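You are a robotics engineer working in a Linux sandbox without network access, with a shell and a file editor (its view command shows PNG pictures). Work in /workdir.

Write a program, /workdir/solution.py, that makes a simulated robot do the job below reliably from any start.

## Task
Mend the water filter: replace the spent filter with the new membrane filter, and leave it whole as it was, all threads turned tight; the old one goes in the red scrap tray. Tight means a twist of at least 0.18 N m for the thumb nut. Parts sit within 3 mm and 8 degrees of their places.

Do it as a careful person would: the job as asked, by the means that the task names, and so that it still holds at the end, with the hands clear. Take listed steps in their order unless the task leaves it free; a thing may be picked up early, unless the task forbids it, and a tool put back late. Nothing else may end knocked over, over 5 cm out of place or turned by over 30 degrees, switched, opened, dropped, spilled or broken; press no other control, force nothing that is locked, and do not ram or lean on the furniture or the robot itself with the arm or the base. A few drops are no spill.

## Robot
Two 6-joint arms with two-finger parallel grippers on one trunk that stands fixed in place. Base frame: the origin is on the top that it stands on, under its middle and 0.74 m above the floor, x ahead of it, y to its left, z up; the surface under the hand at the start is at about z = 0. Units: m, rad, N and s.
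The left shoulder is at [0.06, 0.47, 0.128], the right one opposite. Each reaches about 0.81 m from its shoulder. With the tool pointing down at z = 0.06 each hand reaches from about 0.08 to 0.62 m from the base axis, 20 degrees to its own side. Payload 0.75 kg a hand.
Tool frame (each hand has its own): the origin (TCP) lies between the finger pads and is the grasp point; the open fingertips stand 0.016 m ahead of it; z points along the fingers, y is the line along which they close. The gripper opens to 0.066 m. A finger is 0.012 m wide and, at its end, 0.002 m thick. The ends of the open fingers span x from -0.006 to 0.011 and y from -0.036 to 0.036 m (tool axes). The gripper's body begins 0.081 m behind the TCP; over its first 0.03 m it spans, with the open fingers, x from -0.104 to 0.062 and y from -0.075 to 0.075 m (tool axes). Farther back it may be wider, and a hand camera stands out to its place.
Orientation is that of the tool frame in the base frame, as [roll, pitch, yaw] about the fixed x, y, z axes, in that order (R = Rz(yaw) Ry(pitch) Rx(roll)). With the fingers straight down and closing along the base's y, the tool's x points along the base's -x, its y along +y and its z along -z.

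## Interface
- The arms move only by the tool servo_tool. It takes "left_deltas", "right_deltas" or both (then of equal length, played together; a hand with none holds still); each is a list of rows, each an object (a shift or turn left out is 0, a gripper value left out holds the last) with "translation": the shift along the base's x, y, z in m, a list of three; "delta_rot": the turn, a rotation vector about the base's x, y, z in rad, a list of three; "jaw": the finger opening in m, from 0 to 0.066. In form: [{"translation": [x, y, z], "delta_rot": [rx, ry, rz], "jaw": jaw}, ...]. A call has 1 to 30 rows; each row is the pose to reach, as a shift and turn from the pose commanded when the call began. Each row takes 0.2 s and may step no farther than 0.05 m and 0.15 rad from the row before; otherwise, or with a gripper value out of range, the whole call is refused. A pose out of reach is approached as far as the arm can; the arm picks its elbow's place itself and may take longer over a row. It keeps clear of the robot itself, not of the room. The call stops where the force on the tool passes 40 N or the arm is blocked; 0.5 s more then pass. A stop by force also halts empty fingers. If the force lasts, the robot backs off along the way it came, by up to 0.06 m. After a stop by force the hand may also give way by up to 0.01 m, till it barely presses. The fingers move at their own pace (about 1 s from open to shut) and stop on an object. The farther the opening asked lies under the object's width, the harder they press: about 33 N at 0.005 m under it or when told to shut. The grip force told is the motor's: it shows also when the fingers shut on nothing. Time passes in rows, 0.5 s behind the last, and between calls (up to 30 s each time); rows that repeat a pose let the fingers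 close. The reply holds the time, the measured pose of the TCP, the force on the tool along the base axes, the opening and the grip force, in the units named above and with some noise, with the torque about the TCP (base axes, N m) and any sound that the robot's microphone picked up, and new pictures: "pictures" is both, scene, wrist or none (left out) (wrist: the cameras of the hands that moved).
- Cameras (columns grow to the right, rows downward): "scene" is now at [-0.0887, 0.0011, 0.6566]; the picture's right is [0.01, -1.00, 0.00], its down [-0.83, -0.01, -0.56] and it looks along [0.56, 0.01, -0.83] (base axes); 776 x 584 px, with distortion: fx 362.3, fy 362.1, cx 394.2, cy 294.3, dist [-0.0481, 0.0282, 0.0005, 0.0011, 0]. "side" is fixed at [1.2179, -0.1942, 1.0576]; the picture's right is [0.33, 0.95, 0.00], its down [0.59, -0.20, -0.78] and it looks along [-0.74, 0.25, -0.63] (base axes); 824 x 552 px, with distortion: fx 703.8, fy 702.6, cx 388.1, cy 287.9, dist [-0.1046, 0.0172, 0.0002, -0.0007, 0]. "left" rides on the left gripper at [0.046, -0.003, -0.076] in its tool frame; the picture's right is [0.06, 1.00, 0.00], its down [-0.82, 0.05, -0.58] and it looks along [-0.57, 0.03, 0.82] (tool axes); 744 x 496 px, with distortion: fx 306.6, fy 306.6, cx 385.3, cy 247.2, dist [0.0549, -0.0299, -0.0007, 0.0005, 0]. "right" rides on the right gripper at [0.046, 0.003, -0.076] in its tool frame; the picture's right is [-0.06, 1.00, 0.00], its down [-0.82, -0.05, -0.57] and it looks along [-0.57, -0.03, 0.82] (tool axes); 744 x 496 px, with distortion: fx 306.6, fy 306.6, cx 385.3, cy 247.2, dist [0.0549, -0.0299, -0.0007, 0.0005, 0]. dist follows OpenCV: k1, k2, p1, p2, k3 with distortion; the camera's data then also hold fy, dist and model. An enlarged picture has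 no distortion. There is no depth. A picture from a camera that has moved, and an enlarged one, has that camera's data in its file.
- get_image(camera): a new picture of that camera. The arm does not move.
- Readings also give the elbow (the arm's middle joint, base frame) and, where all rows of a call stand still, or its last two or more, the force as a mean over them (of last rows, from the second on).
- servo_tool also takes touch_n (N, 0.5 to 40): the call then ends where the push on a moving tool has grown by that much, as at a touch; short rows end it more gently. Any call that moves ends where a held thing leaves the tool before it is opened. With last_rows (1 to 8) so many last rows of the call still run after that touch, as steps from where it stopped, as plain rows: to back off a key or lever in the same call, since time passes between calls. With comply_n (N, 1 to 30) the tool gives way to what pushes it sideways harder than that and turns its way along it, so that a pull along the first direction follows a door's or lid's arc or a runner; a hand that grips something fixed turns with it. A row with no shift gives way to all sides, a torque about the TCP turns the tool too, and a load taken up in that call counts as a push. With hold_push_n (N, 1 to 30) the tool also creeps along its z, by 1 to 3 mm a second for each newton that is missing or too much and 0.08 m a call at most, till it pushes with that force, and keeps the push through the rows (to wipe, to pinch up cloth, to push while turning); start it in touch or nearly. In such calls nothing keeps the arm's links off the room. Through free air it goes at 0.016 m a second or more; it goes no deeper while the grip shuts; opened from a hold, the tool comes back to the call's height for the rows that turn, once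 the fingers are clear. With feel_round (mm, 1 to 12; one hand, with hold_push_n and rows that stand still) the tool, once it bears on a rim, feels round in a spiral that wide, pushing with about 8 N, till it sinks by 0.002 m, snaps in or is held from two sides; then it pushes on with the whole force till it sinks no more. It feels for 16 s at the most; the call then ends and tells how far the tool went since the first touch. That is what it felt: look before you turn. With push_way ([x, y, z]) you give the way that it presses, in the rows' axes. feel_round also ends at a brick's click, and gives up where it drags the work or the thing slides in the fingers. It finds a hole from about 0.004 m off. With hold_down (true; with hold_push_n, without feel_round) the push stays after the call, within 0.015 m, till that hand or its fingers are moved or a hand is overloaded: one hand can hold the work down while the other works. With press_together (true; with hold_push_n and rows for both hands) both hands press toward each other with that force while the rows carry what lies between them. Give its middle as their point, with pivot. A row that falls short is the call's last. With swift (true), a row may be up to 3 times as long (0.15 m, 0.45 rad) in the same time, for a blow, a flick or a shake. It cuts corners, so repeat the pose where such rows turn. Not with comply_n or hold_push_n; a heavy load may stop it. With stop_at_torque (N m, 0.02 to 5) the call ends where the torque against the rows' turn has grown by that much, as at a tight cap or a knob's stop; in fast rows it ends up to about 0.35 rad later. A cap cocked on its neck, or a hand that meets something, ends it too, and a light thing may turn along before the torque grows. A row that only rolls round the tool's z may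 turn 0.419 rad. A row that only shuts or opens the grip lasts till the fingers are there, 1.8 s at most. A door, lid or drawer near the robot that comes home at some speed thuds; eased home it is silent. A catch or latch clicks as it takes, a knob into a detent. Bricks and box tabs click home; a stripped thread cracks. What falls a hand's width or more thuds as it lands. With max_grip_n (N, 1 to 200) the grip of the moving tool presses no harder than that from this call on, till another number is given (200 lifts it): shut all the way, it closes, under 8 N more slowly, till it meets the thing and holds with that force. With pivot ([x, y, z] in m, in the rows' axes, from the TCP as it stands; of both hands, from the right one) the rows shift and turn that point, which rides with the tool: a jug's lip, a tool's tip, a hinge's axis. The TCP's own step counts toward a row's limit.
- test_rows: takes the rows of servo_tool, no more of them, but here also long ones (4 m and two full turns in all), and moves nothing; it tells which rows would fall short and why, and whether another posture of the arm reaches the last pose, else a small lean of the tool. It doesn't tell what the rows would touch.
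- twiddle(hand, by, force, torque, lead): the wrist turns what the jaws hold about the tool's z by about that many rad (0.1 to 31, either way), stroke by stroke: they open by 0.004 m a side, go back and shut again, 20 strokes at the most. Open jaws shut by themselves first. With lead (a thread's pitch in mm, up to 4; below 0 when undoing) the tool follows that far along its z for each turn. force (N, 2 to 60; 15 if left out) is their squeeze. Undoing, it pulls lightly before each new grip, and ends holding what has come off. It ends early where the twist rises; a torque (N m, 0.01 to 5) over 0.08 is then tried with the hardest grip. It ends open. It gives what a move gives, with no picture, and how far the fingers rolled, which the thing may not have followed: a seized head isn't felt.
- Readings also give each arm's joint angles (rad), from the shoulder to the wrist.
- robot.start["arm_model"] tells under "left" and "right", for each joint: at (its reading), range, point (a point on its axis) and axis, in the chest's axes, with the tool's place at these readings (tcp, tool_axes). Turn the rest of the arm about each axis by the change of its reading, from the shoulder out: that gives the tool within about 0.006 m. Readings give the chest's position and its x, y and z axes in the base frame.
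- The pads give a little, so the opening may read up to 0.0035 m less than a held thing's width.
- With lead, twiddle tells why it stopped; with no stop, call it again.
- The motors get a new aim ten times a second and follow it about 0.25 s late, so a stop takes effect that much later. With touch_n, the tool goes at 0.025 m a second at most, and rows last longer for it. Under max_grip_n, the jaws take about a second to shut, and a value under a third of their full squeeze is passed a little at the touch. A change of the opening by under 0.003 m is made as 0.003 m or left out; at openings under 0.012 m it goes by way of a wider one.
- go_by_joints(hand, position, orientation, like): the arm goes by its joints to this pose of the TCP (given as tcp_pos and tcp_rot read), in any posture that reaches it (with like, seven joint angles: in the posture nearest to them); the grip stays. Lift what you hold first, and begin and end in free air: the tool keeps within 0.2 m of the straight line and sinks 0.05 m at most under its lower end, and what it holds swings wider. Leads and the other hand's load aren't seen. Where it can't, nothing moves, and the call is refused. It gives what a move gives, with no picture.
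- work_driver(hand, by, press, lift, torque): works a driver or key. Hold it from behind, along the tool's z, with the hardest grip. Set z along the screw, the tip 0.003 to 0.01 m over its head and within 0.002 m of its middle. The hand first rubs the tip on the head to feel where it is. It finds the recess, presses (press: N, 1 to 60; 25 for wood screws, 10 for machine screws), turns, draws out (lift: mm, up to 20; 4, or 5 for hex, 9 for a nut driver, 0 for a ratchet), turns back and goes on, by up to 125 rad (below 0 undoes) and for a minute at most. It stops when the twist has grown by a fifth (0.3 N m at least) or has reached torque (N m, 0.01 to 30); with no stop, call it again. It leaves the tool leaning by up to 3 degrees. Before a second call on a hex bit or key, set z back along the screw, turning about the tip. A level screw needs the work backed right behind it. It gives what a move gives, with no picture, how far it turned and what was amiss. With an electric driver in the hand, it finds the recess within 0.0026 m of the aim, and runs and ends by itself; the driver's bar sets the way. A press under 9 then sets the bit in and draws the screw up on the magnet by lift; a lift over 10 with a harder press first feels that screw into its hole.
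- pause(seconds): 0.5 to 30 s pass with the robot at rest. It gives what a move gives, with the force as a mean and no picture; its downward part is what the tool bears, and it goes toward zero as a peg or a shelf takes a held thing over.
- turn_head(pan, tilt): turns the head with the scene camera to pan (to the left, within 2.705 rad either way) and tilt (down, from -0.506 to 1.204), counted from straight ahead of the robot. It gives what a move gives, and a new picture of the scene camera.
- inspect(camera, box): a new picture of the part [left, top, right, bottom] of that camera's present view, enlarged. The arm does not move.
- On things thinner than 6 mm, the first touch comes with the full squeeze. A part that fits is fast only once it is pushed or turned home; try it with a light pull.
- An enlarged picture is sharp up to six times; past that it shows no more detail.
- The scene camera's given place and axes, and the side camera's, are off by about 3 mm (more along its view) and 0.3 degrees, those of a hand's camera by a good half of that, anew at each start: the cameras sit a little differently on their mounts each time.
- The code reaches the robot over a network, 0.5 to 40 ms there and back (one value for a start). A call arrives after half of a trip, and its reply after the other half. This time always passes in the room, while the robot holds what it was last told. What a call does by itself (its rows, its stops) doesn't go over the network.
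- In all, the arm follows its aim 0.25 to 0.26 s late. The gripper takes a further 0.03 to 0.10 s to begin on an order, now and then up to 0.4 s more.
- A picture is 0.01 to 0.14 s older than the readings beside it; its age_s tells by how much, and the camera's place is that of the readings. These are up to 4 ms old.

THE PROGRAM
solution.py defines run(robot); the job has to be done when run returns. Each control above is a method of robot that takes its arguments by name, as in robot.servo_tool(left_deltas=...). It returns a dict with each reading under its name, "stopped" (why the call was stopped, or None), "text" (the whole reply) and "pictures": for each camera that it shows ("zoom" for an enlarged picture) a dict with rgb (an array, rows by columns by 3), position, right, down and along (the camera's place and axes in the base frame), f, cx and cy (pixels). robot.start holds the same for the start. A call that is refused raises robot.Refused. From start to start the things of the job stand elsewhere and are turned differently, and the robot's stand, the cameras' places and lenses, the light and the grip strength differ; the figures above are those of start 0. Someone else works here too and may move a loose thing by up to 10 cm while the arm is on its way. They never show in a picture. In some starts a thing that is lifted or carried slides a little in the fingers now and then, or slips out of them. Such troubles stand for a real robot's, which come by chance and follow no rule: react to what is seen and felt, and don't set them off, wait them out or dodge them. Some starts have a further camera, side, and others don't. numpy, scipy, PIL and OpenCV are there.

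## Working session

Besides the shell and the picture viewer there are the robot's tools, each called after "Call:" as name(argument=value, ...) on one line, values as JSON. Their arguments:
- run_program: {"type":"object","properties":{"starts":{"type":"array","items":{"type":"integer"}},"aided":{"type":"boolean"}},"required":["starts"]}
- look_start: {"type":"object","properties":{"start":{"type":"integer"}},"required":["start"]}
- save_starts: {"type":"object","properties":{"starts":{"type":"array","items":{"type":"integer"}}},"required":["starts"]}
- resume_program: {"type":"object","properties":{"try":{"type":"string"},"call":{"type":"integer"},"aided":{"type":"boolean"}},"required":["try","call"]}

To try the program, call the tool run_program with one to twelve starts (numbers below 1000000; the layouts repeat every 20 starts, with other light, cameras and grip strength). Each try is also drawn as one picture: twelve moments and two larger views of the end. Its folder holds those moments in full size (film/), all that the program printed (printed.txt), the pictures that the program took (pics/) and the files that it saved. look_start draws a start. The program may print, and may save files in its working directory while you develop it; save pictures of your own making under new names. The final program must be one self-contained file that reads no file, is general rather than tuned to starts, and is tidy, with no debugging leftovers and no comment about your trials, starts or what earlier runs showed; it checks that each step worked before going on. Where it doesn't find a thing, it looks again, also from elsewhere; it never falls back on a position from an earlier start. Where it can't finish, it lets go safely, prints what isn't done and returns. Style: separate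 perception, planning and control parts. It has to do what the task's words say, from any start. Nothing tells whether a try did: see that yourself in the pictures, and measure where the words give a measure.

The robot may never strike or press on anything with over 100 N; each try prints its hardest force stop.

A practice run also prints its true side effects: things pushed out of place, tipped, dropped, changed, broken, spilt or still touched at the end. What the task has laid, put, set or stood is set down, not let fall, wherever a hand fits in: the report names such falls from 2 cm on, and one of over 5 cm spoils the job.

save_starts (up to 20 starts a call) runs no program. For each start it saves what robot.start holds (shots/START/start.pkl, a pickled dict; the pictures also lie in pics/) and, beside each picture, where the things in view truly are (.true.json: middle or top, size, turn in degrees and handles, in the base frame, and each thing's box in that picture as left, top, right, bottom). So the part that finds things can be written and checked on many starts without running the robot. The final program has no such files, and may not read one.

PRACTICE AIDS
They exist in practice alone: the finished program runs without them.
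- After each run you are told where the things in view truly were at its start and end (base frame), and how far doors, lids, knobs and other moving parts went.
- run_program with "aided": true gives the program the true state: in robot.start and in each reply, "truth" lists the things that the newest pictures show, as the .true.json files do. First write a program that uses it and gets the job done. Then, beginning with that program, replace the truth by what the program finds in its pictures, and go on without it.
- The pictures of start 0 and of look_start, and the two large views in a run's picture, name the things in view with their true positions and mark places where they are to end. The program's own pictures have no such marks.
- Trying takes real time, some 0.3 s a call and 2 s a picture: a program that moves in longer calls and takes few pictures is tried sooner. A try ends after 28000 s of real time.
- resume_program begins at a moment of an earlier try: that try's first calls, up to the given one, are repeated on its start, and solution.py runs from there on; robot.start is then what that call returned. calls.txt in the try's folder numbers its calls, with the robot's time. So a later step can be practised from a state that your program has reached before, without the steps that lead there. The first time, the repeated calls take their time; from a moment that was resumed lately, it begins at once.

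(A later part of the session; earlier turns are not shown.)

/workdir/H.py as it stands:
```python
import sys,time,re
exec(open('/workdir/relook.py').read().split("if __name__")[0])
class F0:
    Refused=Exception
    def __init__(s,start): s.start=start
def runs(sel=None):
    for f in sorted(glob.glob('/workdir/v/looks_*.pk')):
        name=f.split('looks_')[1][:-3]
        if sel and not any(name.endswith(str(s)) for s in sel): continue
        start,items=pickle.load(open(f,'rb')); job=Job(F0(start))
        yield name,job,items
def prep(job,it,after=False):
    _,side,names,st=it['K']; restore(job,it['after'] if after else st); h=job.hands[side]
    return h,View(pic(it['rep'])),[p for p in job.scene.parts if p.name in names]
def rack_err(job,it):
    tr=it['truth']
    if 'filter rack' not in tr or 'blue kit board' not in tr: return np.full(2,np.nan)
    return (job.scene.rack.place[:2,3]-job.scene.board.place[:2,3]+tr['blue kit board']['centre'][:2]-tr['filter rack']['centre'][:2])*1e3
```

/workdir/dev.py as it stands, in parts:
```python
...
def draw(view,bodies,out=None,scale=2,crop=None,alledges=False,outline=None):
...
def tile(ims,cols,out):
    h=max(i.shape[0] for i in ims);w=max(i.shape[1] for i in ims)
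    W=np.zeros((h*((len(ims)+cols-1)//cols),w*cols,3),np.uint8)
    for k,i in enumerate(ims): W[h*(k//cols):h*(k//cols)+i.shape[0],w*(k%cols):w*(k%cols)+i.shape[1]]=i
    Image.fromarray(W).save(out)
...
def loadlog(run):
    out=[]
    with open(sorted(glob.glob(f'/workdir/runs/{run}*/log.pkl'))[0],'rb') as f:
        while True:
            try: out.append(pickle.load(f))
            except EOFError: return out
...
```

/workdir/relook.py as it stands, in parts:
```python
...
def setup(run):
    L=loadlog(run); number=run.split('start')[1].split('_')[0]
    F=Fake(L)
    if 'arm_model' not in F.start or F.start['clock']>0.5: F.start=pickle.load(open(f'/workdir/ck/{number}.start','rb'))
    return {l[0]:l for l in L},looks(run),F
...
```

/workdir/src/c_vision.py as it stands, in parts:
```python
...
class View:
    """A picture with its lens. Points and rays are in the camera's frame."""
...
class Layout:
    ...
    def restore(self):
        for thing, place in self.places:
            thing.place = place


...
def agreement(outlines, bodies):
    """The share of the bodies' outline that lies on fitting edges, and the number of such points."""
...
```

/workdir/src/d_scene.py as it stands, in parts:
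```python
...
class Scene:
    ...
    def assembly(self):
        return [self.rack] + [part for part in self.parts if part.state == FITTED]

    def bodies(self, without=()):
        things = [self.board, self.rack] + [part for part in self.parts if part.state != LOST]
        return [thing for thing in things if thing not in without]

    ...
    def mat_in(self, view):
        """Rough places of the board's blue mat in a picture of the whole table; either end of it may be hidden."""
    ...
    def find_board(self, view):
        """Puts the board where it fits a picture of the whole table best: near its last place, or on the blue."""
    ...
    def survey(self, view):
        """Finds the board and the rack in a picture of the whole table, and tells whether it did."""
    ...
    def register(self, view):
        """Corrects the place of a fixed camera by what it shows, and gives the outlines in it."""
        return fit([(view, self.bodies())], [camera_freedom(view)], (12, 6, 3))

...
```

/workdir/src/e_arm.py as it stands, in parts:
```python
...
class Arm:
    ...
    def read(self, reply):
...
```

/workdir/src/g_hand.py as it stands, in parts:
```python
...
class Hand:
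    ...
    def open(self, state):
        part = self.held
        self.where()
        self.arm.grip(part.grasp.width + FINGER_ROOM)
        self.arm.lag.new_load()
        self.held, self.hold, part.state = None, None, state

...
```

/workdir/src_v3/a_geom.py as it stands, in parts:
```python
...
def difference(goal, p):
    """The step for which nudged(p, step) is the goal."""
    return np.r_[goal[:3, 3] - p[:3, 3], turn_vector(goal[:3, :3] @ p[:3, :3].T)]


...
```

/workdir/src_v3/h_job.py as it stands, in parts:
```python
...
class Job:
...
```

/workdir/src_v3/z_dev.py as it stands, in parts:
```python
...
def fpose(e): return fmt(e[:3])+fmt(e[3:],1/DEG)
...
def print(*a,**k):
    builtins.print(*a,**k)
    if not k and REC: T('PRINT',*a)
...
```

```bash
cd /workdir && export OMP_NUM_THREADS=1; cat > t56.py <<'EOF'
exec(open('H.py').read())
ims=[]
for a in sys.argv[1:]:
    run,n=a.split(':'); n=int(n); L,K,F=setup(run); n=min(k for k in L if k>=n and 'scene' in L[k][4]['pictures'])
    for keep in (0,1):
        job=Job(F); restore(job,K[max(k for k in K if k<n)][3]); S=job.scene; true=S.board.place
        if not keep: S.board.place=np.eye(4)
        v=View(pic(L[n][4],'scene')); print(a,n,[fpose(difference(m,true)) for m in S.mat_in(v)])
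        S.find_board(v); print('  board',fpose(difference(S.board.place,true)))
        ok=S.survey(v); o=S.register(v); print('  ',ok,agreement(o,[S.board]),agreement(o,S.assembly()))
    ims.append(draw(v,S.bodies(),scale=1))
tile(ims,2,'v/relook.png')
EOF
python3 t56.py 011_start44:301 011_start42:270 011_start48:564 011_start48:264
```

```text
011_start44:301 301 ['[0.8 5.1 0.0][0.0 0.0 -0.5]', '[0.8 8.9 0.0][0.0 0.0 -0.5]', '[0.8 1.3 0.0][0.0 0.0 -0.5]']
  board [0.2 2.1 0.0][0.0 0.0 -0.2]
   False (0.755056179775281, 336) (0.4708333333333333, 113)
011_start44:301 301 ['[0.8 5.1 0.0][0.0 0.0 -0.5]', '[0.8 8.9 0.0][0.0 0.0 -0.5]', '[0.8 1.3 0.0][0.0 0.0 -0.5]']
  board [0.2 2.1 0.0][0.0 0.0 -0.2]
   False (0.755056179775281, 336) (0.4708333333333333, 113)
011_start42:270 270 ['[3.3 4.5 0.0][0.0 0.0 -0.4]', '[3.3 8.3 0.0][0.0 0.0 -0.4]', '[3.3 0.7 0.0][0.0 0.0 -0.4]']
  board [-0.1 -0.5 0.0][0.0 0.0 0.0]
   False (0.8794326241134752, 372) (0.5061728395061729, 123)
011_start42:270 270 ['[3.3 4.5 0.0][0.0 0.0 -0.4]', '[3.3 8.3 0.0][0.0 0.0 -0.4]', '[3.3 0.7 0.0][0.0 0.0 -0.4]']
  board [-0.1 -0.5 0.0][0.0 0.0 0.0]
   False (0.8794326241134752, 372) (0.5061728395061729, 123)
011_start48:564 564 ['[-0.6 -53.2 0.0][0.0 0.0 0.0]', '[-0.6 14.6 0.0][0.0 0.0 0.0]', '[-0.6 -121.0 0.0][0.0 0.0 0.0]']
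  board [0.1 1.8 0.0][0.0 0.0 -0.0]
   True (0.8742138364779874, 278) (0.8282442748091603, 217)
011_start48:564 564 ['[-0.6 -53.2 0.0][0.0 0.0 0.0]', '[-0.6 14.6 0.0][0.0 0.0 0.0]', '[-0.6 -121.0 0.0][0.0 0.0 0.0]']
  board [0.1 1.8 0.0][0.0 0.0 -0.0]
   True (0.8742138364779874, 278) (0.8282442748091603, 217)
011_start48:264 264 ['[-85.5 -146.4 0.0][0.0 0.0 13.3]', '[-117.2 -11.6 0.0][0.0 0.0 13.3]', '[-53.7 -281.3 0.0][0.0 0.0 13.3]']
  board [-288.2 2.8 0.0][0.0 0.0 -0.0]
   False (0.007677543186180422, 4) (0.45132743362831856, 102)
011_start48:264 264 ['[-85.5 -146.4 0.0][0.0 0.0 13.3]', '[-117.2 -11.6 0.0][0.0 0.0 13.3]', '[-53.7 -281.3 0.0][0.0 0.0 13.3]']
  board [-0.2 0.5 0.0][0.0 0.0 -0.0]
   False (0.7358490566037735, 273) (0.4418604651162791, 95)
```

View /workdir/v/relook.png

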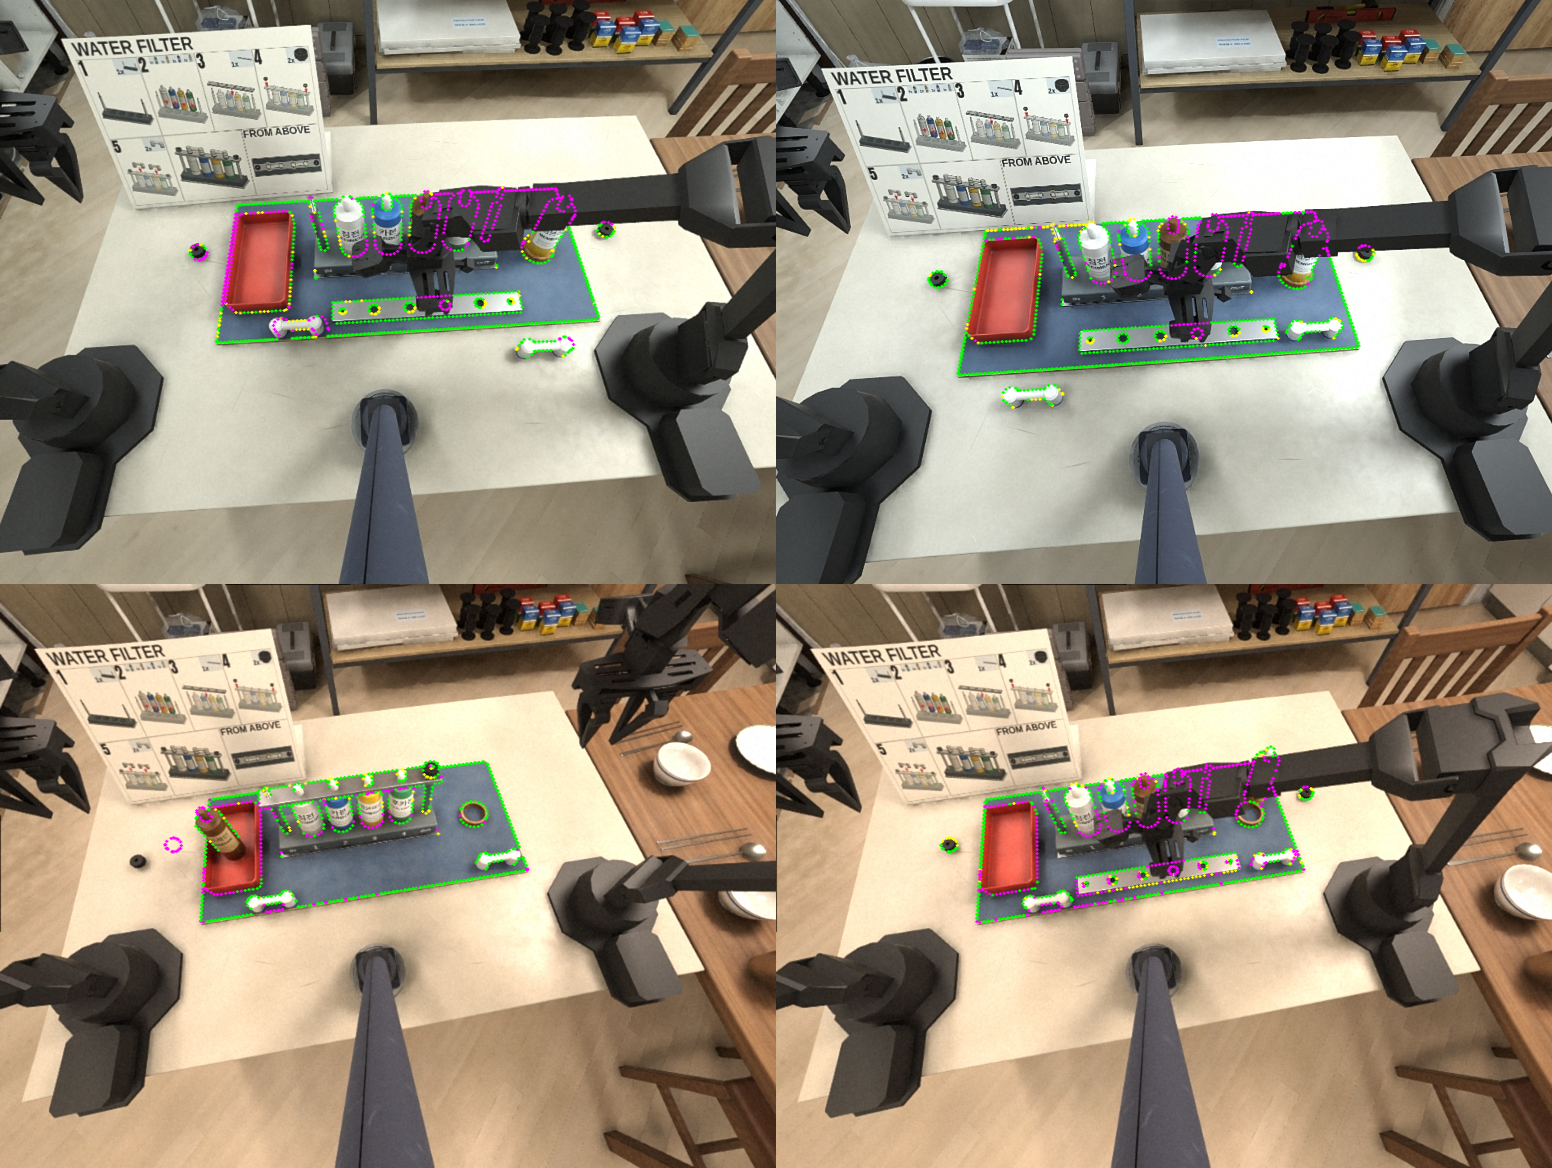

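```bash
cd /workdir && sed -n '809,850p' runs/011_start40/trace.txt | cut -c1-330 | sed 's/tilt 0.0\/0 //g; s/ *w 0.0[0-9]*$//'
```

```text
#915 t1149 ===== 13 push the left pipe link on
#917 t1160 r go [-79.0 -364.2 299.7] miss [0.8 -0.5 0.3][0.1 -0.0 -0.2] q [ 0.56 -0.48  1.78 -0.07  1.81  0.51] lean 0
#918 t1165 l go [-206.6 194.9 74.1] miss [-2.2 4.9 -2.1][0.1 0.5 -0.0] q [ 1.42 -0.1   2.23 -0.02  0.98 -0.19] lean 1
#919 t1165 l look True 0.83/340 corr [-0.7 0.7 -0.7][0.1 0.1 -0.1] | left pipe link err[0.1 -0.3 0.0] z0.0 yaw 0.0/0 0.98/139;
#920 t1166 l move [-204.8 197.5 55.0] miss [-3.5 1.7 -1.0][0.1 0.7 -0.2]
#921 t1166 l look True 0.86/350 corr [0.2 0.0 0.2][0.0 -0.0 -0.0] | left pipe link err[0.0 -0.4 0.0] z0.0 yaw -0.1/0 0.98/154;
#922 t1168 l settle [-3.9 1.6 -1.2][0.1 0.7 -0.2] -> [-1.1 -1.2 -0.2][-0.9 0.2 -0.2]
#923 t1169 l move [-206.9 196.7 28.4] miss [-1.6 2.4 -1.4][-0.1 0.3 -0.1]
#928 t1174 l settle [-1.6 2.4 -1.4][-0.1 0.3 -0.1] -> [0.2 0.6 0.2][-0.8 -0.2 -0.2]
#930 t1176 l grip (0,) moved [0.9 -1.1 1.3][0.1 -0.2 0.5]
#931 t1178 l move [-206.8 195.8 69.7] miss [-0.8 1.5 3.4][-0.6 -0.1 0.1]
#932 t1178 l look True 0.71/149 corr [-0.3 0.1 -0.1][0.0 0.0 -0.0] | left pipe link err[0.2 0.2 -0.5] z41.5 tilt 0.7/1 yaw 0.6/1 0.79/82; hold [-0.2 0.0 0.0][-0.0 0.1 -0.8]
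#933 t1182 l go [-0.2 57.3 235.6] miss [0.5 1.6 -10.4][0.4 0.8 0.1] q [ 1.04  0.5   0.82 -0.03  1.79 -0.59] lean 1
#934 t1182 l look True 0.96/357 corr [-0.2 -0.0 -0.3][0.0 0.2 0.0] | white filter err[0.5 -0.8 -0.5] z23.0 yaw -0.3/1 0.94/15; blue filter err[0.2 -0.9 -0.5] z23.0 yaw -0.3/0 0.91/10; left pipe link err[0.2 -1.2 0.2] z207.2 tilt 0.7/1 yaw -0.3/0 0.86/72; hold [-0.2 0.0 -0.1][-0.0 0.1 -0.9]
#935 t1184 l move [-0.2 54.1 200.7] miss [0.0 5.7 3.4][0.4 0.0 -0.1]
#936 t1184 l look True 0.93/416 corr [-0.1 0.0 -0.1][-0.0 0.1 -0.0] | white filter err[0.4 -0.8 -0.5] z23.0 yaw -0.3/1 1.00/33; blue filter err[0.0 -0.9 -0.5] z23.0 yaw -0.3/0 1.00/1; left pipe link err[-0.3 -1.3 -0.5] z172.5 tilt 0.4/0 yaw -0.2/0 0.81/67; hold [-0.2 -0.0 -0.1][-0.0 0.1 -0.8]
#937 t1186 l move [-0.2 57.1 203.0] miss [0.2 2.5 1.0][0.0 0.1 -0.1]
#938 t1186 l look True 0.93/407 corr [0.0 0.0 -0.1][0.0 -0.0 0.0] | white filter err[0.5 -0.9 -0.5] z23.0 yaw -0.3/1 1.00/30; blue filter err[0.2 -0.9 -0.5] z23.0 yaw -0.3/0 1.00/2; left pipe link err[-0.2 -1.3 -0.1] z174.9 tilt 0.1/0 yaw -0.1/0 0.83/72; hold [-0.2 -0.0 -0.1][0.1 0.2 -0.8]
#943 t1190 l settle [0.2 2.4 1.1][-0.1 0.1 -0.1] -> [-0.0 -0.6 -1.0][-0.4 -0.3 0.1]
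#944 t1192 l push -3.0 moved [-1.6 -1.6 0.8][-0.2 -0.1 -0.0] [-1.4 58.4 205.9] F [-3.3  7.2 -1.8]
#945 t1193 l push -4.5 moved [-1.2 -1.9 -4.5][0.4 0.3 -0.0] [-2.6 56.5 201.4] F [-8.9 16.1 -8. ]
#946 t1194 l push -4.5 moved [-1.6 -1.4 -0.9][0.1 -0.0 0.1] [-4.2 55.1 200.5] F [-7.5 12.7 -3. ]
#946 t1194    MISSED [-4.7 -3.7 14.5][0.7 0.5 0.1]
#947 t1195 l move [-0.3 57.7 202.8] miss [0.3 1.9 1.3][0.0 0.0 -0.0]
#948 t1195 l look True 0.92/400 corr [-0.1 -0.0 -0.1][0.0 0.0 -0.0] | white filter err[0.4 -0.7 -0.5] z23.0 yaw -0.3/1 0.97/28; blue filter err[0.1 -0.8 -0.5] z23.0 yaw -0.3/0 0.00/0; left pipe link err[0.6 -0.8 -0.3] z174.7 tilt 0.1/0 yaw -0.2/0 0.85/74; hold [-0.2 -0.1 -0.1][0.1 0.1 -0.8]
#956 t1202 l settle [0.3 2.1 1.3][0.1 -0.0 -0.0] -> [0.5 1.4 -3.2][-0.0 0.2 0.1]
#957 t1204 l push -3.0 moved [-0.4 -1.8 -1.6][-0.0 -0.1 0.0] [-1.0 56.4 205.6] F [-1.4  4.7  0. ]
#958 t1205 l push -3.0 moved [-0.4 -1.7 -0.4][-0.1 -0.0 -0.0] [-1.4 54.7 205.2] F [-3.4  4.2  0. ]
#959 t1206 l push -4.5 moved [-1.1 -1.7 -4.8][0.4 0.3 -0.0] [-2.6 53.0 200.4] F [-8.3 14.3 -5. ]
#960 t1207 l push -4.5 moved [0.1 -1.6 -0.3][0.0 -0.1 0.1] [-2.4 51.4 200.1] F [-7.1 14.9 -1.7]
#960 t1207    MISSED [-2.6 -7.5 14.1][0.4 -0.1 -0.0]
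#961 t1208 l move [-0.4 57.9 202.8] miss [0.4 1.6 1.2][0.1 -0.1 -0.0]
#962 t1208 l look True 0.95/412 corr [-0.3 0.0 -0.2][0.0 0.1 0.0] | white filter err[0.4 -0.7 -0.5] z23.0 yaw -0.3/1 1.00/29; blue filter err[-0.0 -0.8 -0.5] z23.0 yaw -0.3/0 0.00/0; left pipe link err[0.3 -1.3 -0.4] z174.6 tilt 0.2/0 yaw -0.1/0 0.81/67; hold [-0.2 -0.0 -0.1][0.1 0.2 -0.9]
#970 t1216 l settle [0.6 1.6 1.4][0.1 -0.2 -0.2] -> [0.1 1.4 -1.8][-0.2 0.3 0.0]
#971 t1217 l push -3.0 moved [-0.4 -2.1 -3.7][0.1 0.1 0.0] [-0.6 56.0 202.2] F [-7.5 13.1 -6.5]
#972 t1218 l push -3.0 moved [-0.8 -2.4 -2.1][0.1 -0.1 -0.0] [-1.4 53.6 200.1] F [-6.9 13.5 -5. ]
#973 t1219 l push -3.0 moved [-0.1 -0.3 0.0][0.1 -0.1 0.1] [-1.5 53.3 200.1] F [-5.9 13.3 -1.8]
#974 t1220 l push -4.5 moved [0.1 -0.2 0.0][0.0 0.0 -0.0] [-1.4 53.1 200.1] F [-2.   6.   6.1]
#974 t1220    MISSED [-1.4 -5.7 14.1][0.6 -0.4 0.1]
#975 t1221 l move [-0.7 57.3 203.8] miss [0.6 2.3 0.3][0.2 0.3 -0.2]
#976 t1221 l look True 0.94/410 corr [-0.2 0.1 -0.2][0.0 0.1 -0.0] | white filter err[0.3 -0.8 -0.5] z23.0 yaw -0.3/1 1.00/30; blue filter err[-0.0 -0.9 -0.5] z23.0 yaw -0.3/0 1.00/2; left pipe link err[0.1 -1.0 -0.4] z175.6 tilt 0.4/0 yaw -0.2/0 0.82/68; hold [-0.3 -0.1 -0.2][0.1 -0.0 -0.8]
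#982 t1227 l settle [0.7 2.3 0.4][0.4 0.2 -0.0] -> [-0.0 0.5 -0.6][-0.7 0.3 0.2]
```

```bash
cd /workdir && export OMP_NUM_THREADS=1; cat > t57.py <<'EOF'
exec(open('H.py').read())
np.set_printoptions(precision=4,suppress=True,linewidth=200)
for run in sys.argv[1:]:
    L={l[0]:l for l in loadlog(run)}
    for n,l in L.items():
        if l[4].get('stopped'):
            print(run,n,l[2],list(l[3]),l[4]['stopped'][:70])
            for k in (n-1,n,n+1,n+2):
                r=L[k][4]
                if 'left_tcp_pos' in r: print('    ',k,L[k][2],[a for a in L[k][3] if 'deltas' in a],'L',np.array(r['left_tcp_pos']),'R',np.array(r['right_tcp_pos']),'w',r['left_grip_width'],r['right_grip_width'])
EOF
python3 t57.py 011_start40 | head -22; grep " l go" runs/011_start40/trace.txt | cut -c1-90 | sed -n '8,40p'
```

```text
011_start40 307 servo_tool ['right_deltas'] stopped in row 6 (right hand): the held thing left the tool; the comma
     306 servo_tool ['right_deltas'] L [0.2387 0.3703 0.3026] R [ 0.3157 -0.2615  0.156 ] w 0.0321 0.015
     307 servo_tool ['right_deltas'] L [0.2387 0.3704 0.3028] R [ 0.3158 -0.2615  0.201 ] w 0.0321 0.0
     308 servo_tool ['right_deltas'] L [0.2387 0.3704 0.3028] R [ 0.3158 -0.2615  0.201 ] w 0.0321 0.0
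     309 servo_tool ['right_deltas'] L [0.2387 0.3705 0.3028] R [ 0.3158 -0.2615  0.201 ] w 0.0321 0.016
011_start40 396 servo_tool ['right_deltas'] stopped in row 3 (right hand): the force on the tool passed its limit 
     395 servo_tool ['left_deltas'] L [0.2394 0.3694 0.299 ] R [0.3144 0.0048 0.1949] w 0.0321 0.0374
     396 servo_tool ['right_deltas'] L [0.2393 0.3696 0.2988] R [0.3038 0.0023 0.195 ] w 0.0321 0.0378
     397 servo_tool ['right_deltas'] L [0.2393 0.3697 0.2988] R [0.3043 0.0027 0.1946] w 0.0321 0.0376
     398 go_by_joints [] L [0.2394 0.3697 0.2989] R [0.3041 0.0024 0.1936] w 0.0321 0.0376
011_start40 399 servo_tool ['right_deltas'] stopped in row 3 (right hand): the force on the tool passed its limit 
     398 go_by_joints [] L [0.2394 0.3697 0.2989] R [0.3041 0.0024 0.1936] w 0.0321 0.0376
     399 servo_tool ['right_deltas'] L [0.2394 0.3697 0.2989] R [ 0.293  -0.0012  0.1991] w 0.0321 0.0384
     400 servo_tool ['right_deltas'] L [0.2394 0.3697 0.2989] R [ 0.2938 -0.0009  0.1984] w 0.0321 0.038
     401 servo_tool ['right_deltas'] L [0.2394 0.3697 0.299 ] R [0.2961 0.0024 0.2014] w 0.0321 0.0378
011_start40 403 servo_tool ['right_deltas'] stopped in row 4 (right hand): the force on the tool passed its limit 
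     402 go_by_joints [] L [0.2394 0.3697 0.299 ] R [0.2963 0.002  0.197 ] w 0.0321 0.0378
     403 servo_tool ['right_deltas'] L [0.2394 0.3697 0.299 ] R [ 0.2903 -0.0029  0.1939] w 0.0321 0.0386
     404 servo_tool ['right_deltas'] L [0.2394 0.3697 0.299 ] R [ 0.2908 -0.0029  0.1939] w 0.0321 0.0376
     405 servo_tool ['right_deltas'] L [0.2394 0.3697 0.299 ] R [ 0.2925 -0.0005  0.1974] w 0.0321 0.0376
011_start40 869 servo_tool ['right_deltas'] stopped in row 4 (right hand): the held thing left the tool; the comma
     868 servo_tool ['right_deltas'] L [0.2373 0.3719 0.2951] R [ 0.3316 -0.1552  0.1794] w 0.0452 0.0224
#282 t394 l go [-6.8 265.7 203.6] miss [-0.9 1.0 1.3][-0.4 -0.2 0.0] q [ 0.65 -0.28  1.97 
#296 t409 l go [-77.7 377.5 299.2] miss [-0.9 -0.3 0.8][-0.2 0.0 0.0] q [ 0.52 -0.49  1.8 
#356 t495 l go [2.4 258.9 233.7] miss [-1.8 1.1 2.3][-0.5 0.2 0.3] q [ 0.71 -0.08  1.64 -0
#395 t530 l go [-77.0 376.1 298.3] miss [-1.5 0.3 1.7][-0.4 -0.6 0.4] q [ 0.52 -0.48  1.79
#435 t585 l go [5.1 257.3 235.5] miss [-4.6 2.7 0.5][-0.5 0.8 0.4] q [ 0.71 -0.07  1.63 -0
#503 t644 l go [-76.3 373.3 298.0] miss [-2.1 2.8 2.0][-0.3 -0.6 0.6] q [ 0.53 -0.48  1.79
#645 t833 l go [37.0 406.3 66.6] miss [-3.5 2.3 -1.1][-0.0 -0.3 0.2] q [ 0.23 -0.04  2.19 
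#668 t858 l go [7.2 151.0 224.6] miss [-1.3 -1.1 -4.0][0.6 0.1 0.3] q [ 0.9   0.18  1.35 -
#692 t878 l go [1.1 150.4 226.0] miss [-1.4 -0.6 4.6][-0.5 -0.6 -0.0] q [ 0.91  0.19  1.33
#858 t1078 l go [-78.3 377.6 295.2] miss [-0.5 -1.6 4.8][-1.4 -1.2 -0.6] q [ 0.52 -0.48  1
#918 t1165 l go [-206.6 194.9 74.1] miss [-2.2 4.9 -2.1][0.1 0.5 -0.0] q [ 1.42 -0.1   2.2
#933 t1182 l go [-0.2 57.3 235.6] miss [0.5 1.6 -10.4][0.4 0.8 0.1] q [ 1.04  0.5   0.82 -
#1028 t1275 l go [-79.5 373.6 290.5] miss [1.9 2.3 9.5][0.9 -0.8 -0.3] q [ 0.52 -0.5   1.8
```

```bash
cd /workdir && sed -n '1,42p;78,178p' src/f_plan.py
```

```text
# ======================================================================================
# Planning: grips, free ways, and places to put parts down
# ======================================================================================

PAD = np.array([0.0025, 0.0, 0.009])
FINGER_ROOM = 0.016
HOVER = 0.045
TRAVEL_SPEED, TRAVEL_ROOM = 0.13, 0.015


def keep_outs(scene):
    """The robot's own mast and shoulders, and whatever stands beyond the board."""
    robot = [Round([(0.062, 0), (0.062, 0.04)], "hidden", pose((0.02, 0, 0)), False),
             Round([(0.04, 0), (0.04, 0.8)], "hidden", pose((0.015, 0, 0)), False)]
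    robot += [Round([(0.10, 0), (0.10, 0.2)], "hidden", pose((0.06, 0.47 * sign, 0)), False) for sign in (-1, 1)]
    beyond = block(0.6, 1.6, 0, 0.28, "hidden", (MAT_SIZE[0] / 2 + 0.32, 0), False)
    return [Body("robot", robot), Body("beyond the board", [beyond], scene.board.place)]


def ground_of(scene):
    """The table, with the board on it."""
    return Body("ground", [block(3, 3, -0.1, 0, "hidden", traced=False), *scene.board.solids], scene.board.place)


def across(first, second, height):
    """The upright frame midway between two points, with its y along the line to the first."""
    middle, line = (first + second) / 2, first - second
    return upright((*middle[:2], height), np.arctan2(-line[0], line[1]))


def lift_of(part):
    """How far a part is lifted to be clear of its seat."""
    return max(HOVER, part.entry.height - part.seat[2, 3] + 0.025)


def drawn_back(tool, distance):
    """The tool, shifted upwards in the plane of its fingers."""
    closing = tool[:3, 1]
    return shifted(tool, distance * unit(EZ - closing * closing[2]))


    def clearance(self, tools, load, without=(), ground=True, also=()):
        """The least distance from the load to anything else, for each pose of the tool."""
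        things = [part for part in self.scene.parts if part.state in (FITTED, LOOSE) and part not in without]
        things += also
        points = np.vstack([apply(self.scene.rack.place, self.rack_points)]
                           + [apply(part.place, part.points) for part in things]
                           + [apply(arm.pose, self.gripper_points) for arm in self.scene.arms if arm is not self.arm])
        corners = np.vstack([apply(body.place, body.skin(0.04)) for body in load])
        walls = keep_outs(self.scene) + [ground_of(self.scene)] * ground
        least = []
        for tool in tools:
            near = apply(inverse(tool), points[norm(points - tool[:3, 3]) < 0.25])
            least.append(min([body.distance(near).min(initial=1.0) for body in load]
                             + [wall.distance(apply(tool, corners)).min() for wall in walls]))
        return np.array(least)

    def reaches(self, tool, lift=0.0, bend=FAIR_BEND):
        return all(self.arm.chain.posture(raised(tool, height), bend=bend) is not None for height in {lift, 0.0})

    def inwards(self, tool):
        return unit((self.arm.chain.points[BASE] - tool[:3, 3]) * (1, 1, 0))

    def outward_heading(self, point):
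        """The heading at which the wrist need not roll."""
        return float(np.arctan2(*(point - self.arm.chain.points[BASE])[1::-1]))

    def within_reach(self, tool):
        """The pose, drawn towards the shoulder as far as is needed to reach it."""
        nearer = (shifted(tool, self.inwards(tool) * distance) for distance in np.arange(0, 0.12, 0.015))
        return next(filter(self.reaches, nearer), tool)

    def way_out(self, loaded):
        """A pose above the present one, or None. Where the reach ends, a loaded hand stops short and an empty one leans."""
        tool = self.arm.pose
        if loaded:
            options = [raised(tool, HOVER * share) for share in (1.0, 0.6, 0.3)]
        else:
            axis = np.cross(EZ, self.inwards(tool))
            options = [nudged(drawn_back(tool, HOVER), np.r_[0, 0, 0, axis * lean * DEG]) for lean in range(0, 30, 4)]
        return next(filter(self.reaches, options), None)

    def grip(self, part, places, heading, awkward=False):
        """The tool's pose in the part's frame that serves at all these places, or None. It leans as little
        as it can, and at the last place its camera looks as nearly along the heading as it can."""
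        ways = np.arange(0, 360, 15) if part.round else (90, 270)
        leans = np.arange(-60, 65, 5) if awkward else np.arange(-35, 40, 5)
        sways = np.arange(-60, 70, 10) if awkward and part.grasp.pipe else [0]
        options = []
        for way, lean, sway in grid(ways, leans, sways) * DEG:
            rotation = turn(EY * sway) @ pointing_down(way) @ turn(-EY * lean)
            grip = pose(EZ * part.grasp.height, rotation) @ pose(EZ * (-2 * MM if sway else part.grasp.depth) - PAD)
            askew = abs(np.arcsin((places[0] @ grip)[2, 1]))
            astray = abs(wrapped(heading_of(places[-1] @ grip) - heading))
            cost = abs(lean) + 0.05 * (lean < 0) + 2 * askew + 0.2 * astray
            options += [(cost, EASY_BEND, grip), (cost + 0.2, FAIR_BEND, grip)]
        load = self.load(part.grasp.width + FINGER_ROOM)
        for _, bend, grip in sorted(options, key=lambda option: option[0]):
            tools = [place @ grip for place in places]
            if all(self.reaches(tool, lift_of(part), bend) for tool in tools) and self.roomy(tools, load, part):
                return grip
        return None

    def roomy(self, tools, load, part):
        """Whether the gripper's body has room at these poses and above them, and the fingers just above them."""
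        corners = np.vstack([solid.corners for solid in load[0].solids])
        return (ground_of(self.scene).distance(np.vstack([apply(tool, corners) for tool in tools])).min() > -3 * MM
                and self.clearance(tools + [drawn_back(tool, HOVER) for tool in tools], [self.gripper]).min() > 0.008
                and self.clearance([drawn_back(tool, 0.008) for tool in tools], load, [part], False).min() > 0.002)

    def route(self, goal, load, without=()):
        """Joint angles that take the load to the goal: straight, over the top, or in front of the rack."""
        start = self.arm.pose
        room = min(TRAVEL_ROOM, 0.75 * self.clearance([start, goal], load, without).min())
        options = [[goal]]
        for rise in (-1.0, 0.0, 0.03, 0.06, 0.10, 0.15, 0.20):
            height = max(start[2, 3], goal[2, 3]) + rise
            high = [self.within_reach(raised(tool, max(height - tool[2, 3], 0))) for tool in (start, goal)]
            options += [[high[0], goal], [high[1], goal], high + [goal]]
            for lane in self.scene.rack.place[0, 3] - np.array([0.072, 0.10, 0.13]):
                ahead = [shifted(tool, EX * min(lane - tool[0, 3], 0)) for tool in high]
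                options += [[high[0], *ahead, high[1], goal], [high[0], ahead[0], high[1], goal],
                            [high[0], ahead[1], high[1], goal]]
        known = {}
        length = lambda stops: sum(0.03 * (step > MM) + step for step in
                                   norm(np.diff([tool[:3, 3] for tool in [start] + stops], axis=0)))
        for stops in sorted(options, key=length):
            path = [(start, self.arm.joints)]
            for stop in stops:
                if stop is not goal and norm(difference(stop, path[-1][0])) < MM:
                    continue
                key = (path[-1][0].round(5).tobytes(), stop.round(5).tobytes())
                if key not in known:
                    line = self.arm.path_to(stop, TRAVEL_SPEED, path[-1])
                    clear = line and self.clearance([tool for tool, _ in line], load, without).min() >= room
                    known[key] = line if clear else None
                if known[key] is None:
                    break
                path += known[key] + known[key][-1:] * (stop is not goal)
            else:
                return [joints for _, joints in path[1:]]
        raise Trouble(f"the {self.arm.side} hand has no free way to {goal[:3, 3].round(3)}")
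```

```bash
cd /workdir && sed -n '/RECHECK/,/===== 14/p' runs/011_start47/trace.txt | grep -v "settle" | cut -c1-150 | sed 's/tilt 0.0\/0 //g' | awk 'NR<=34 || /PRINT|!!|=====/' | head -60
```

```text
#632 t844 RECHECK
#633 t850 l go [-80.0 375.9 299.6] miss [1.5 -0.2 0.4][0.1 0.2 -0.0] q [ 0.5  -0.47  1.78 -0.    1.87  0.48] lean 0
#634 t854 r go [1.2 -149.7 224.8] miss [0.1 -0.3 -1.6][-0.0 0.2 0.2] q [ 0.89  0.16  1.37 -0.01  1.6   0.88] lean 0
#635 t854 r look True 0.81/671 corr [-0.1 -0.1 0.0][0.0 0.0 -0.0] | right thumb nut err[-0.5 0.6 0.1] z157.6 0.77/46;
#636 t855 r move [0.6 -149.2 194.5] miss [0.8 -0.6 0.1][-0.0 0.1 0.1]
#637 t855 r look True 0.82/646 corr [0.1 0.1 -0.2][0.0 -0.0 -0.0] | right thumb nut err[-0.5 0.7 0.2] z157.7 0.81/66;
#638 t856 r move [0.8 -149.2 178.3] miss [0.5 -0.4 -0.1][-0.1 0.1 0.2]
#639 t860 r wind -2.90 lag -2.8 Tz -0.07 twist -0.077 moved [0.6 -0.7 0.2] [1.4 -149.9 178.4] w 0.0457
#640 t860 r look True 0.80/656 corr [-0.4 0.1 0.3][0.1 -0.2 0.0] | right thumb nut err[-0.3 0.3 0.4] z157.9 0.68/69;
#642 t862 r grip (0,) moved [0.4 -0.5 -0.1][-0.0 -0.1 0.5] w 0.0281
#643 t863      !! servo_tool stopped in row 5 (right hand): the held thing left the tool; the commanded pose is now the measured one None
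#643 t863 PRINT While trying to recheck: the right arm was stopped in row 5 (right hand): the held thing left the tool; the commanded pose is now the 
#644 t864 r grip (0,) moved [0.1 -0.0 0.1][0.0 -0.0 0.1] w 0.0
#646 t867 r grip (0.016,) moved [0.0 0.2 0.2][0.1 0.1 -0.0] w 0.0158
#647 t868 r move [14.0 -159.6 222.4] miss [-0.5 -1.1 0.4][-0.3 -0.1 -0.4]
#650 t878 r go [-79.2 -365.6 299.5] miss [0.2 1.5 0.5][0.4 -0.5 -0.0] q [ 0.52 -0.47  1.78 -0.01  1.84  0.5 ] lean 1
#653 t878    find True fitted right thumb nut:-
#653 t878    recovered
#654 t883 r go [-0.5 -150.8 222.4] miss [0.5 0.5 -1.0][-0.6 0.2 0.2] q [ 0.9   0.14  1.41 -0.01  1.57  0.89] lean 1
#655 t883 r look True 0.81/692 corr [-0.5 0.2 -0.2][0.1 0.0 0.0] | right thumb nut err[0.5 -0.5 -1.7] z155.8 0.67/42;
#656 t884 r move [-2.1 -150.5 191.9] miss [1.5 0.4 0.9][-0.1 -0.0 0.0]
#657 t884 r look True 0.78/624 corr [-0.1 0.0 -0.4][0.0 -0.0 -0.0] | right thumb nut err[0.6 -0.3 -1.5] z156.0 0.71/60;
#658 t886 r move [-1.6 -149.8 175.6] miss [1.1 -0.1 0.8][0.1 -0.2 0.1]
#661 t891 r wind -2.90 lag -6.6 Tz -0.05 twist -0.086 moved [0.6 -0.2 0.6] [0.1 -149.8 176.7] w 0.045
#662 t891 r look True 0.75/588 corr [-0.7 -0.1 0.5][0.0 -0.1 -0.0] | right thumb nut err[0.2 -0.6 -1.1] z156.4 0.28/26;
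#664 t892 r grip (0,) moved [-0.0 0.0 0.1][0.0 -0.0 -0.1] w 0.0281
#665 t894 r wind -1.74 lag 15.3 Tz 0.22 twist 0.159 moved [12.4 -7.4 -0.4] [11.4 -157.2 176.9] w 0.0202
#665 t894 PRINT While trying to recheck: the right thumb nut is not in the fingers.
#666 t896      !! servo_tool stopped in row 3 (right hand): the held thing left the tool; the commanded pose is now the measured one None
#666 t896 PRINT While trying to recheck: the right arm was stopped in row 3 (right hand): the held thing left the tool; the commanded pose is now the 
#667 t896 r grip (0.016,) moved [0.0 0.0 -0.0][-0.0 0.0 0.0] w 0.0158
#668 t898 r move [13.1 -156.9 250.7] miss [-0.3 -0.1 2.5][0.2 -0.1 0.3]
#671 t907 r go [-76.2 -363.6 300.3] miss [0.8 -0.1 -0.3][0.1 0.0 0.1] q [ 0.53 -0.48  1.78 -0.01  1.83  0.51] lean 0
#674 t907    find True fitted right thumb nut:-
#687 t925 PRINT While trying to recheck: the right thumb nut is not in the fingers.
#688 t926      !! servo_tool stopped in row 1 (right hand): the held thing left the tool; the commanded pose is now the measured one None
#688 t926 PRINT While trying to recheck: the right arm was stopped in row 1 (right hand): the held thing left the tool; the commanded pose is now the 
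#710 t956 PRINT While trying to recheck: the right thumb nut is not in the fingers.
#711 t957 ===== 13 push the left pipe link on
#712 t959      !! servo_tool stopped in row 4 (right hand): the held thing left the tool; the commanded pose is now the measured one None
#712 t959 PRINT While trying to push the left pipe link on: the right arm was stopped in row 4 (right hand): the held thing left the tool; the command
#743 t1001      !! servo_tool None snap
#749 t1006 ===== 14 push the right pipe link on
```

```bash
cd /workdir && python3 - <<'EOF'
import re,glob
for d in sorted(glob.glob('runs/011_*'))+sorted(glob.glob('runs/009_*')):
    t=open(d+'/trace.txt').read()
    for s in ('10','12'):
        if '===== '+s not in t: continue
        p=t.split('===== '+s)[1].split('=====')[0].split('RECHECK')[0]
        W=re.findall(r'wind (\S+) lag \S+ Tz \S+ twist (\S+) moved \[(\S+) (\S+) (\S+)\] \[\S+ \S+ (\S+)\] w (\S+)',p)
        Z=re.findall(r'thumb nut err\S+ \S+ \S+ z(\S+)',p)
        k=[i for i,w in enumerate(W) if float(w[1])>0.12 and float(w[6])<0.035][0]
        print(d[-2:],s,'strokes',sum(w[0]=='-2.90' for w in W),'at',W[k][0],'tw',W[k-1][1],W[k][1],'walk',W[k][2],W[k][3],'w',W[k][6],'z',Z[-4:])
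EOF
```

```text
40 10 strokes 8 at 0.58 tw 0.079 0.371 walk 0.1 -0.2 w 0.0289 z ['159.6', '158.5', '157.8', '157.8']
40 12 strokes 9 at 0.58 tw -0.052 0.143 walk -0.4 -1.0 w 0.0281 z ['158.6', '158.0', '158.1', '158.0']
41 10 strokes 8 at 0.58 tw 0.073 0.177 walk 1.0 -0.1 w 0.0288 z ['159.8', '158.7', '158.0', '157.9']
41 12 strokes 8 at 0.58 tw 0.042 0.356 walk -0.3 -0.4 w 0.028 z ['159.8', '158.7', '158.1', '158.1']
42 10 strokes 8 at 0.58 tw 0.045 0.516 walk -0.3 -0.2 w 0.0284 z ['159.7', '158.5', '157.8', '157.7']
42 12 strokes 8 at 0.58 tw 0.028 0.270 walk 0.4 0.9 w 0.0281 z ['160.2', '158.9', '158.3', '158.3']
43 10 strokes 8 at 0.58 tw -0.009 0.213 walk 0.6 -0.2 w 0.0287 z ['159.8', '158.7', '157.8', '157.7']
43 12 strokes 8 at 0.58 tw 0.025 0.442 walk 0.3 0.7 w 0.0281 z ['159.8', '158.7', '158.2', '158.1']
45 10 strokes 8 at 0.58 tw 0.035 0.371 walk -0.9 1.2 w 0.0279 z ['159.6', '158.5', '157.9', '157.9']
45 12 strokes 8 at 0.58 tw 0.047 0.303 walk 0.1 0.2 w 0.0279 z ['159.8', '158.7', '158.1', '158.1']
46 10 strokes 8 at 0.58 tw -0.012 0.265 walk -0.3 1.8 w 0.028 z ['159.4', '158.3', '157.8', '157.7']
46 12 strokes 8 at 0.58 tw 0.011 0.248 walk -0.3 -0.4 w 0.028 z ['160.1', '159.0', '158.3', '158.3']
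47 10 strokes 8 at 1.74 tw 0.085 0.402 walk -4.2 4.3 w 0.0277 z ['159.7', '158.5', '157.7', '157.7']
47 12 strokes 8 at 0.58 tw 0.002 0.255 walk 0.3 0.5 w 0.0281 z ['159.8', '158.6', '158.1', '158.1']
48 10 strokes 8 at 0.58 tw 0.043 0.195 walk 1.0 -0.1 w 0.0288 z ['159.6', '158.5', '157.8', '157.7']
48 12 strokes 8 at 0.58 tw 0.038 0.291 walk -0.1 -0.1 w 0.0279 z ['160.2', '159.0', '158.3', '158.2']
49 10 strokes 8 at 0.58 tw 0.049 0.192 walk -0.0 0.6 w 0.0281 z ['159.8', '158.5', '157.9', '157.8']
49 12 strokes 8 at 0.58 tw 0.025 0.299 walk 0.2 0.3 w 0.0281 z ['160.0', '158.8', '158.1', '158.0']
50 10 strokes 8 at 0.58 tw 0.047 0.261 walk 0.7 -0.3 w 0.028 z ['159.6', '158.4', '157.9', '157.8']
50 12 strokes 8 at 0.58 tw 0.051 0.227 walk 0.1 0.2 w 0.028 z ['159.8', '158.6', '158.1', '158.1']
57 10 strokes 8 at 0.58 tw 0.041 0.487 walk -0.5 0.1 w 0.0284 z ['159.4', '158.3', '157.7', '157.6']
57 12 strokes 8 at 0.58 tw 0.048 0.298 walk -0.3 -0.3 w 0.028 z ['159.8', '158.7', '158.1', '158.0']
21 10 strokes 8 at 0.58 tw 0.051 0.292 walk -0.0 -0.1 w 0.0286 z ['159.6', '158.5', '157.7', '157.6']
21 12 strokes 8 at 1.74 tw 0.066 0.401 walk 5.0 2.1 w 0.0277 z ['160.1', '159.0', '158.2', '158.1']
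23 10 strokes 8 at 0.58 tw 0.030 0.280 walk 1.0 -0.1 w 0.0281 z ['159.8', '158.7', '158.0', '157.8']
23 12 strokes 8 at 0.58 tw 0.025 0.235 walk 0.0 0.1 w 0.0281 z ['159.9', '158.7', '158.1', '158.1']
24 10 strokes 8 at 0.58 tw 0.028 0.177 walk 0.5 0.0 w 0.0281 z ['159.3', '158.4', '157.8', '157.8']
24 12 strokes 8 at 0.58 tw 0.050 0.275 walk 0.3 -0.3 w 0.0281 z ['160.2', '159.1', '158.4', '158.3']
25 10 strokes 8 at 0.58 tw 0.027 0.330 walk -0.2 0.9 w 0.028 z ['160.1', '158.9', '158.5', '158.3']
25 12 strokes 8 at 0.58 tw 0.029 0.282 walk 0.1 -0.1 w 0.028 z ['160.5', '159.3', '158.7', '158.6']
28 10 strokes 9 at 0.58 tw 0.056 0.259 walk 0.4 0.2 w 0.028 z ['158.0', '157.4', '157.3', '157.3']
28 12 strokes 8 at 0.58 tw 0.070 0.457 walk -0.0 0.3 w 0.028 z ['160.2', '159.2', '158.7', '158.5']
31 10 strokes 8 at 0.58 tw 0.015 0.314 walk -0.8 0.5 w 0.0282 z ['159.7', '158.6', '157.9', '157.7']
31 12 strokes 8 at 0.58 tw 0.046 0.324 walk 1.4 1.0 w 0.028 z ['159.9', '158.7', '158.1', '158.0']
36 10 strokes 8 at 0.58 tw 0.067 0.325 walk 0.8 -0.2 w 0.0281 z ['159.5', '158.3', '157.7', '157.5']
36 12 strokes 9 at 0.58 tw 0.067 0.314 walk 0.3 0.3 w 0.0281 z ['158.9', '158.2', '158.1', '158.1']
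```

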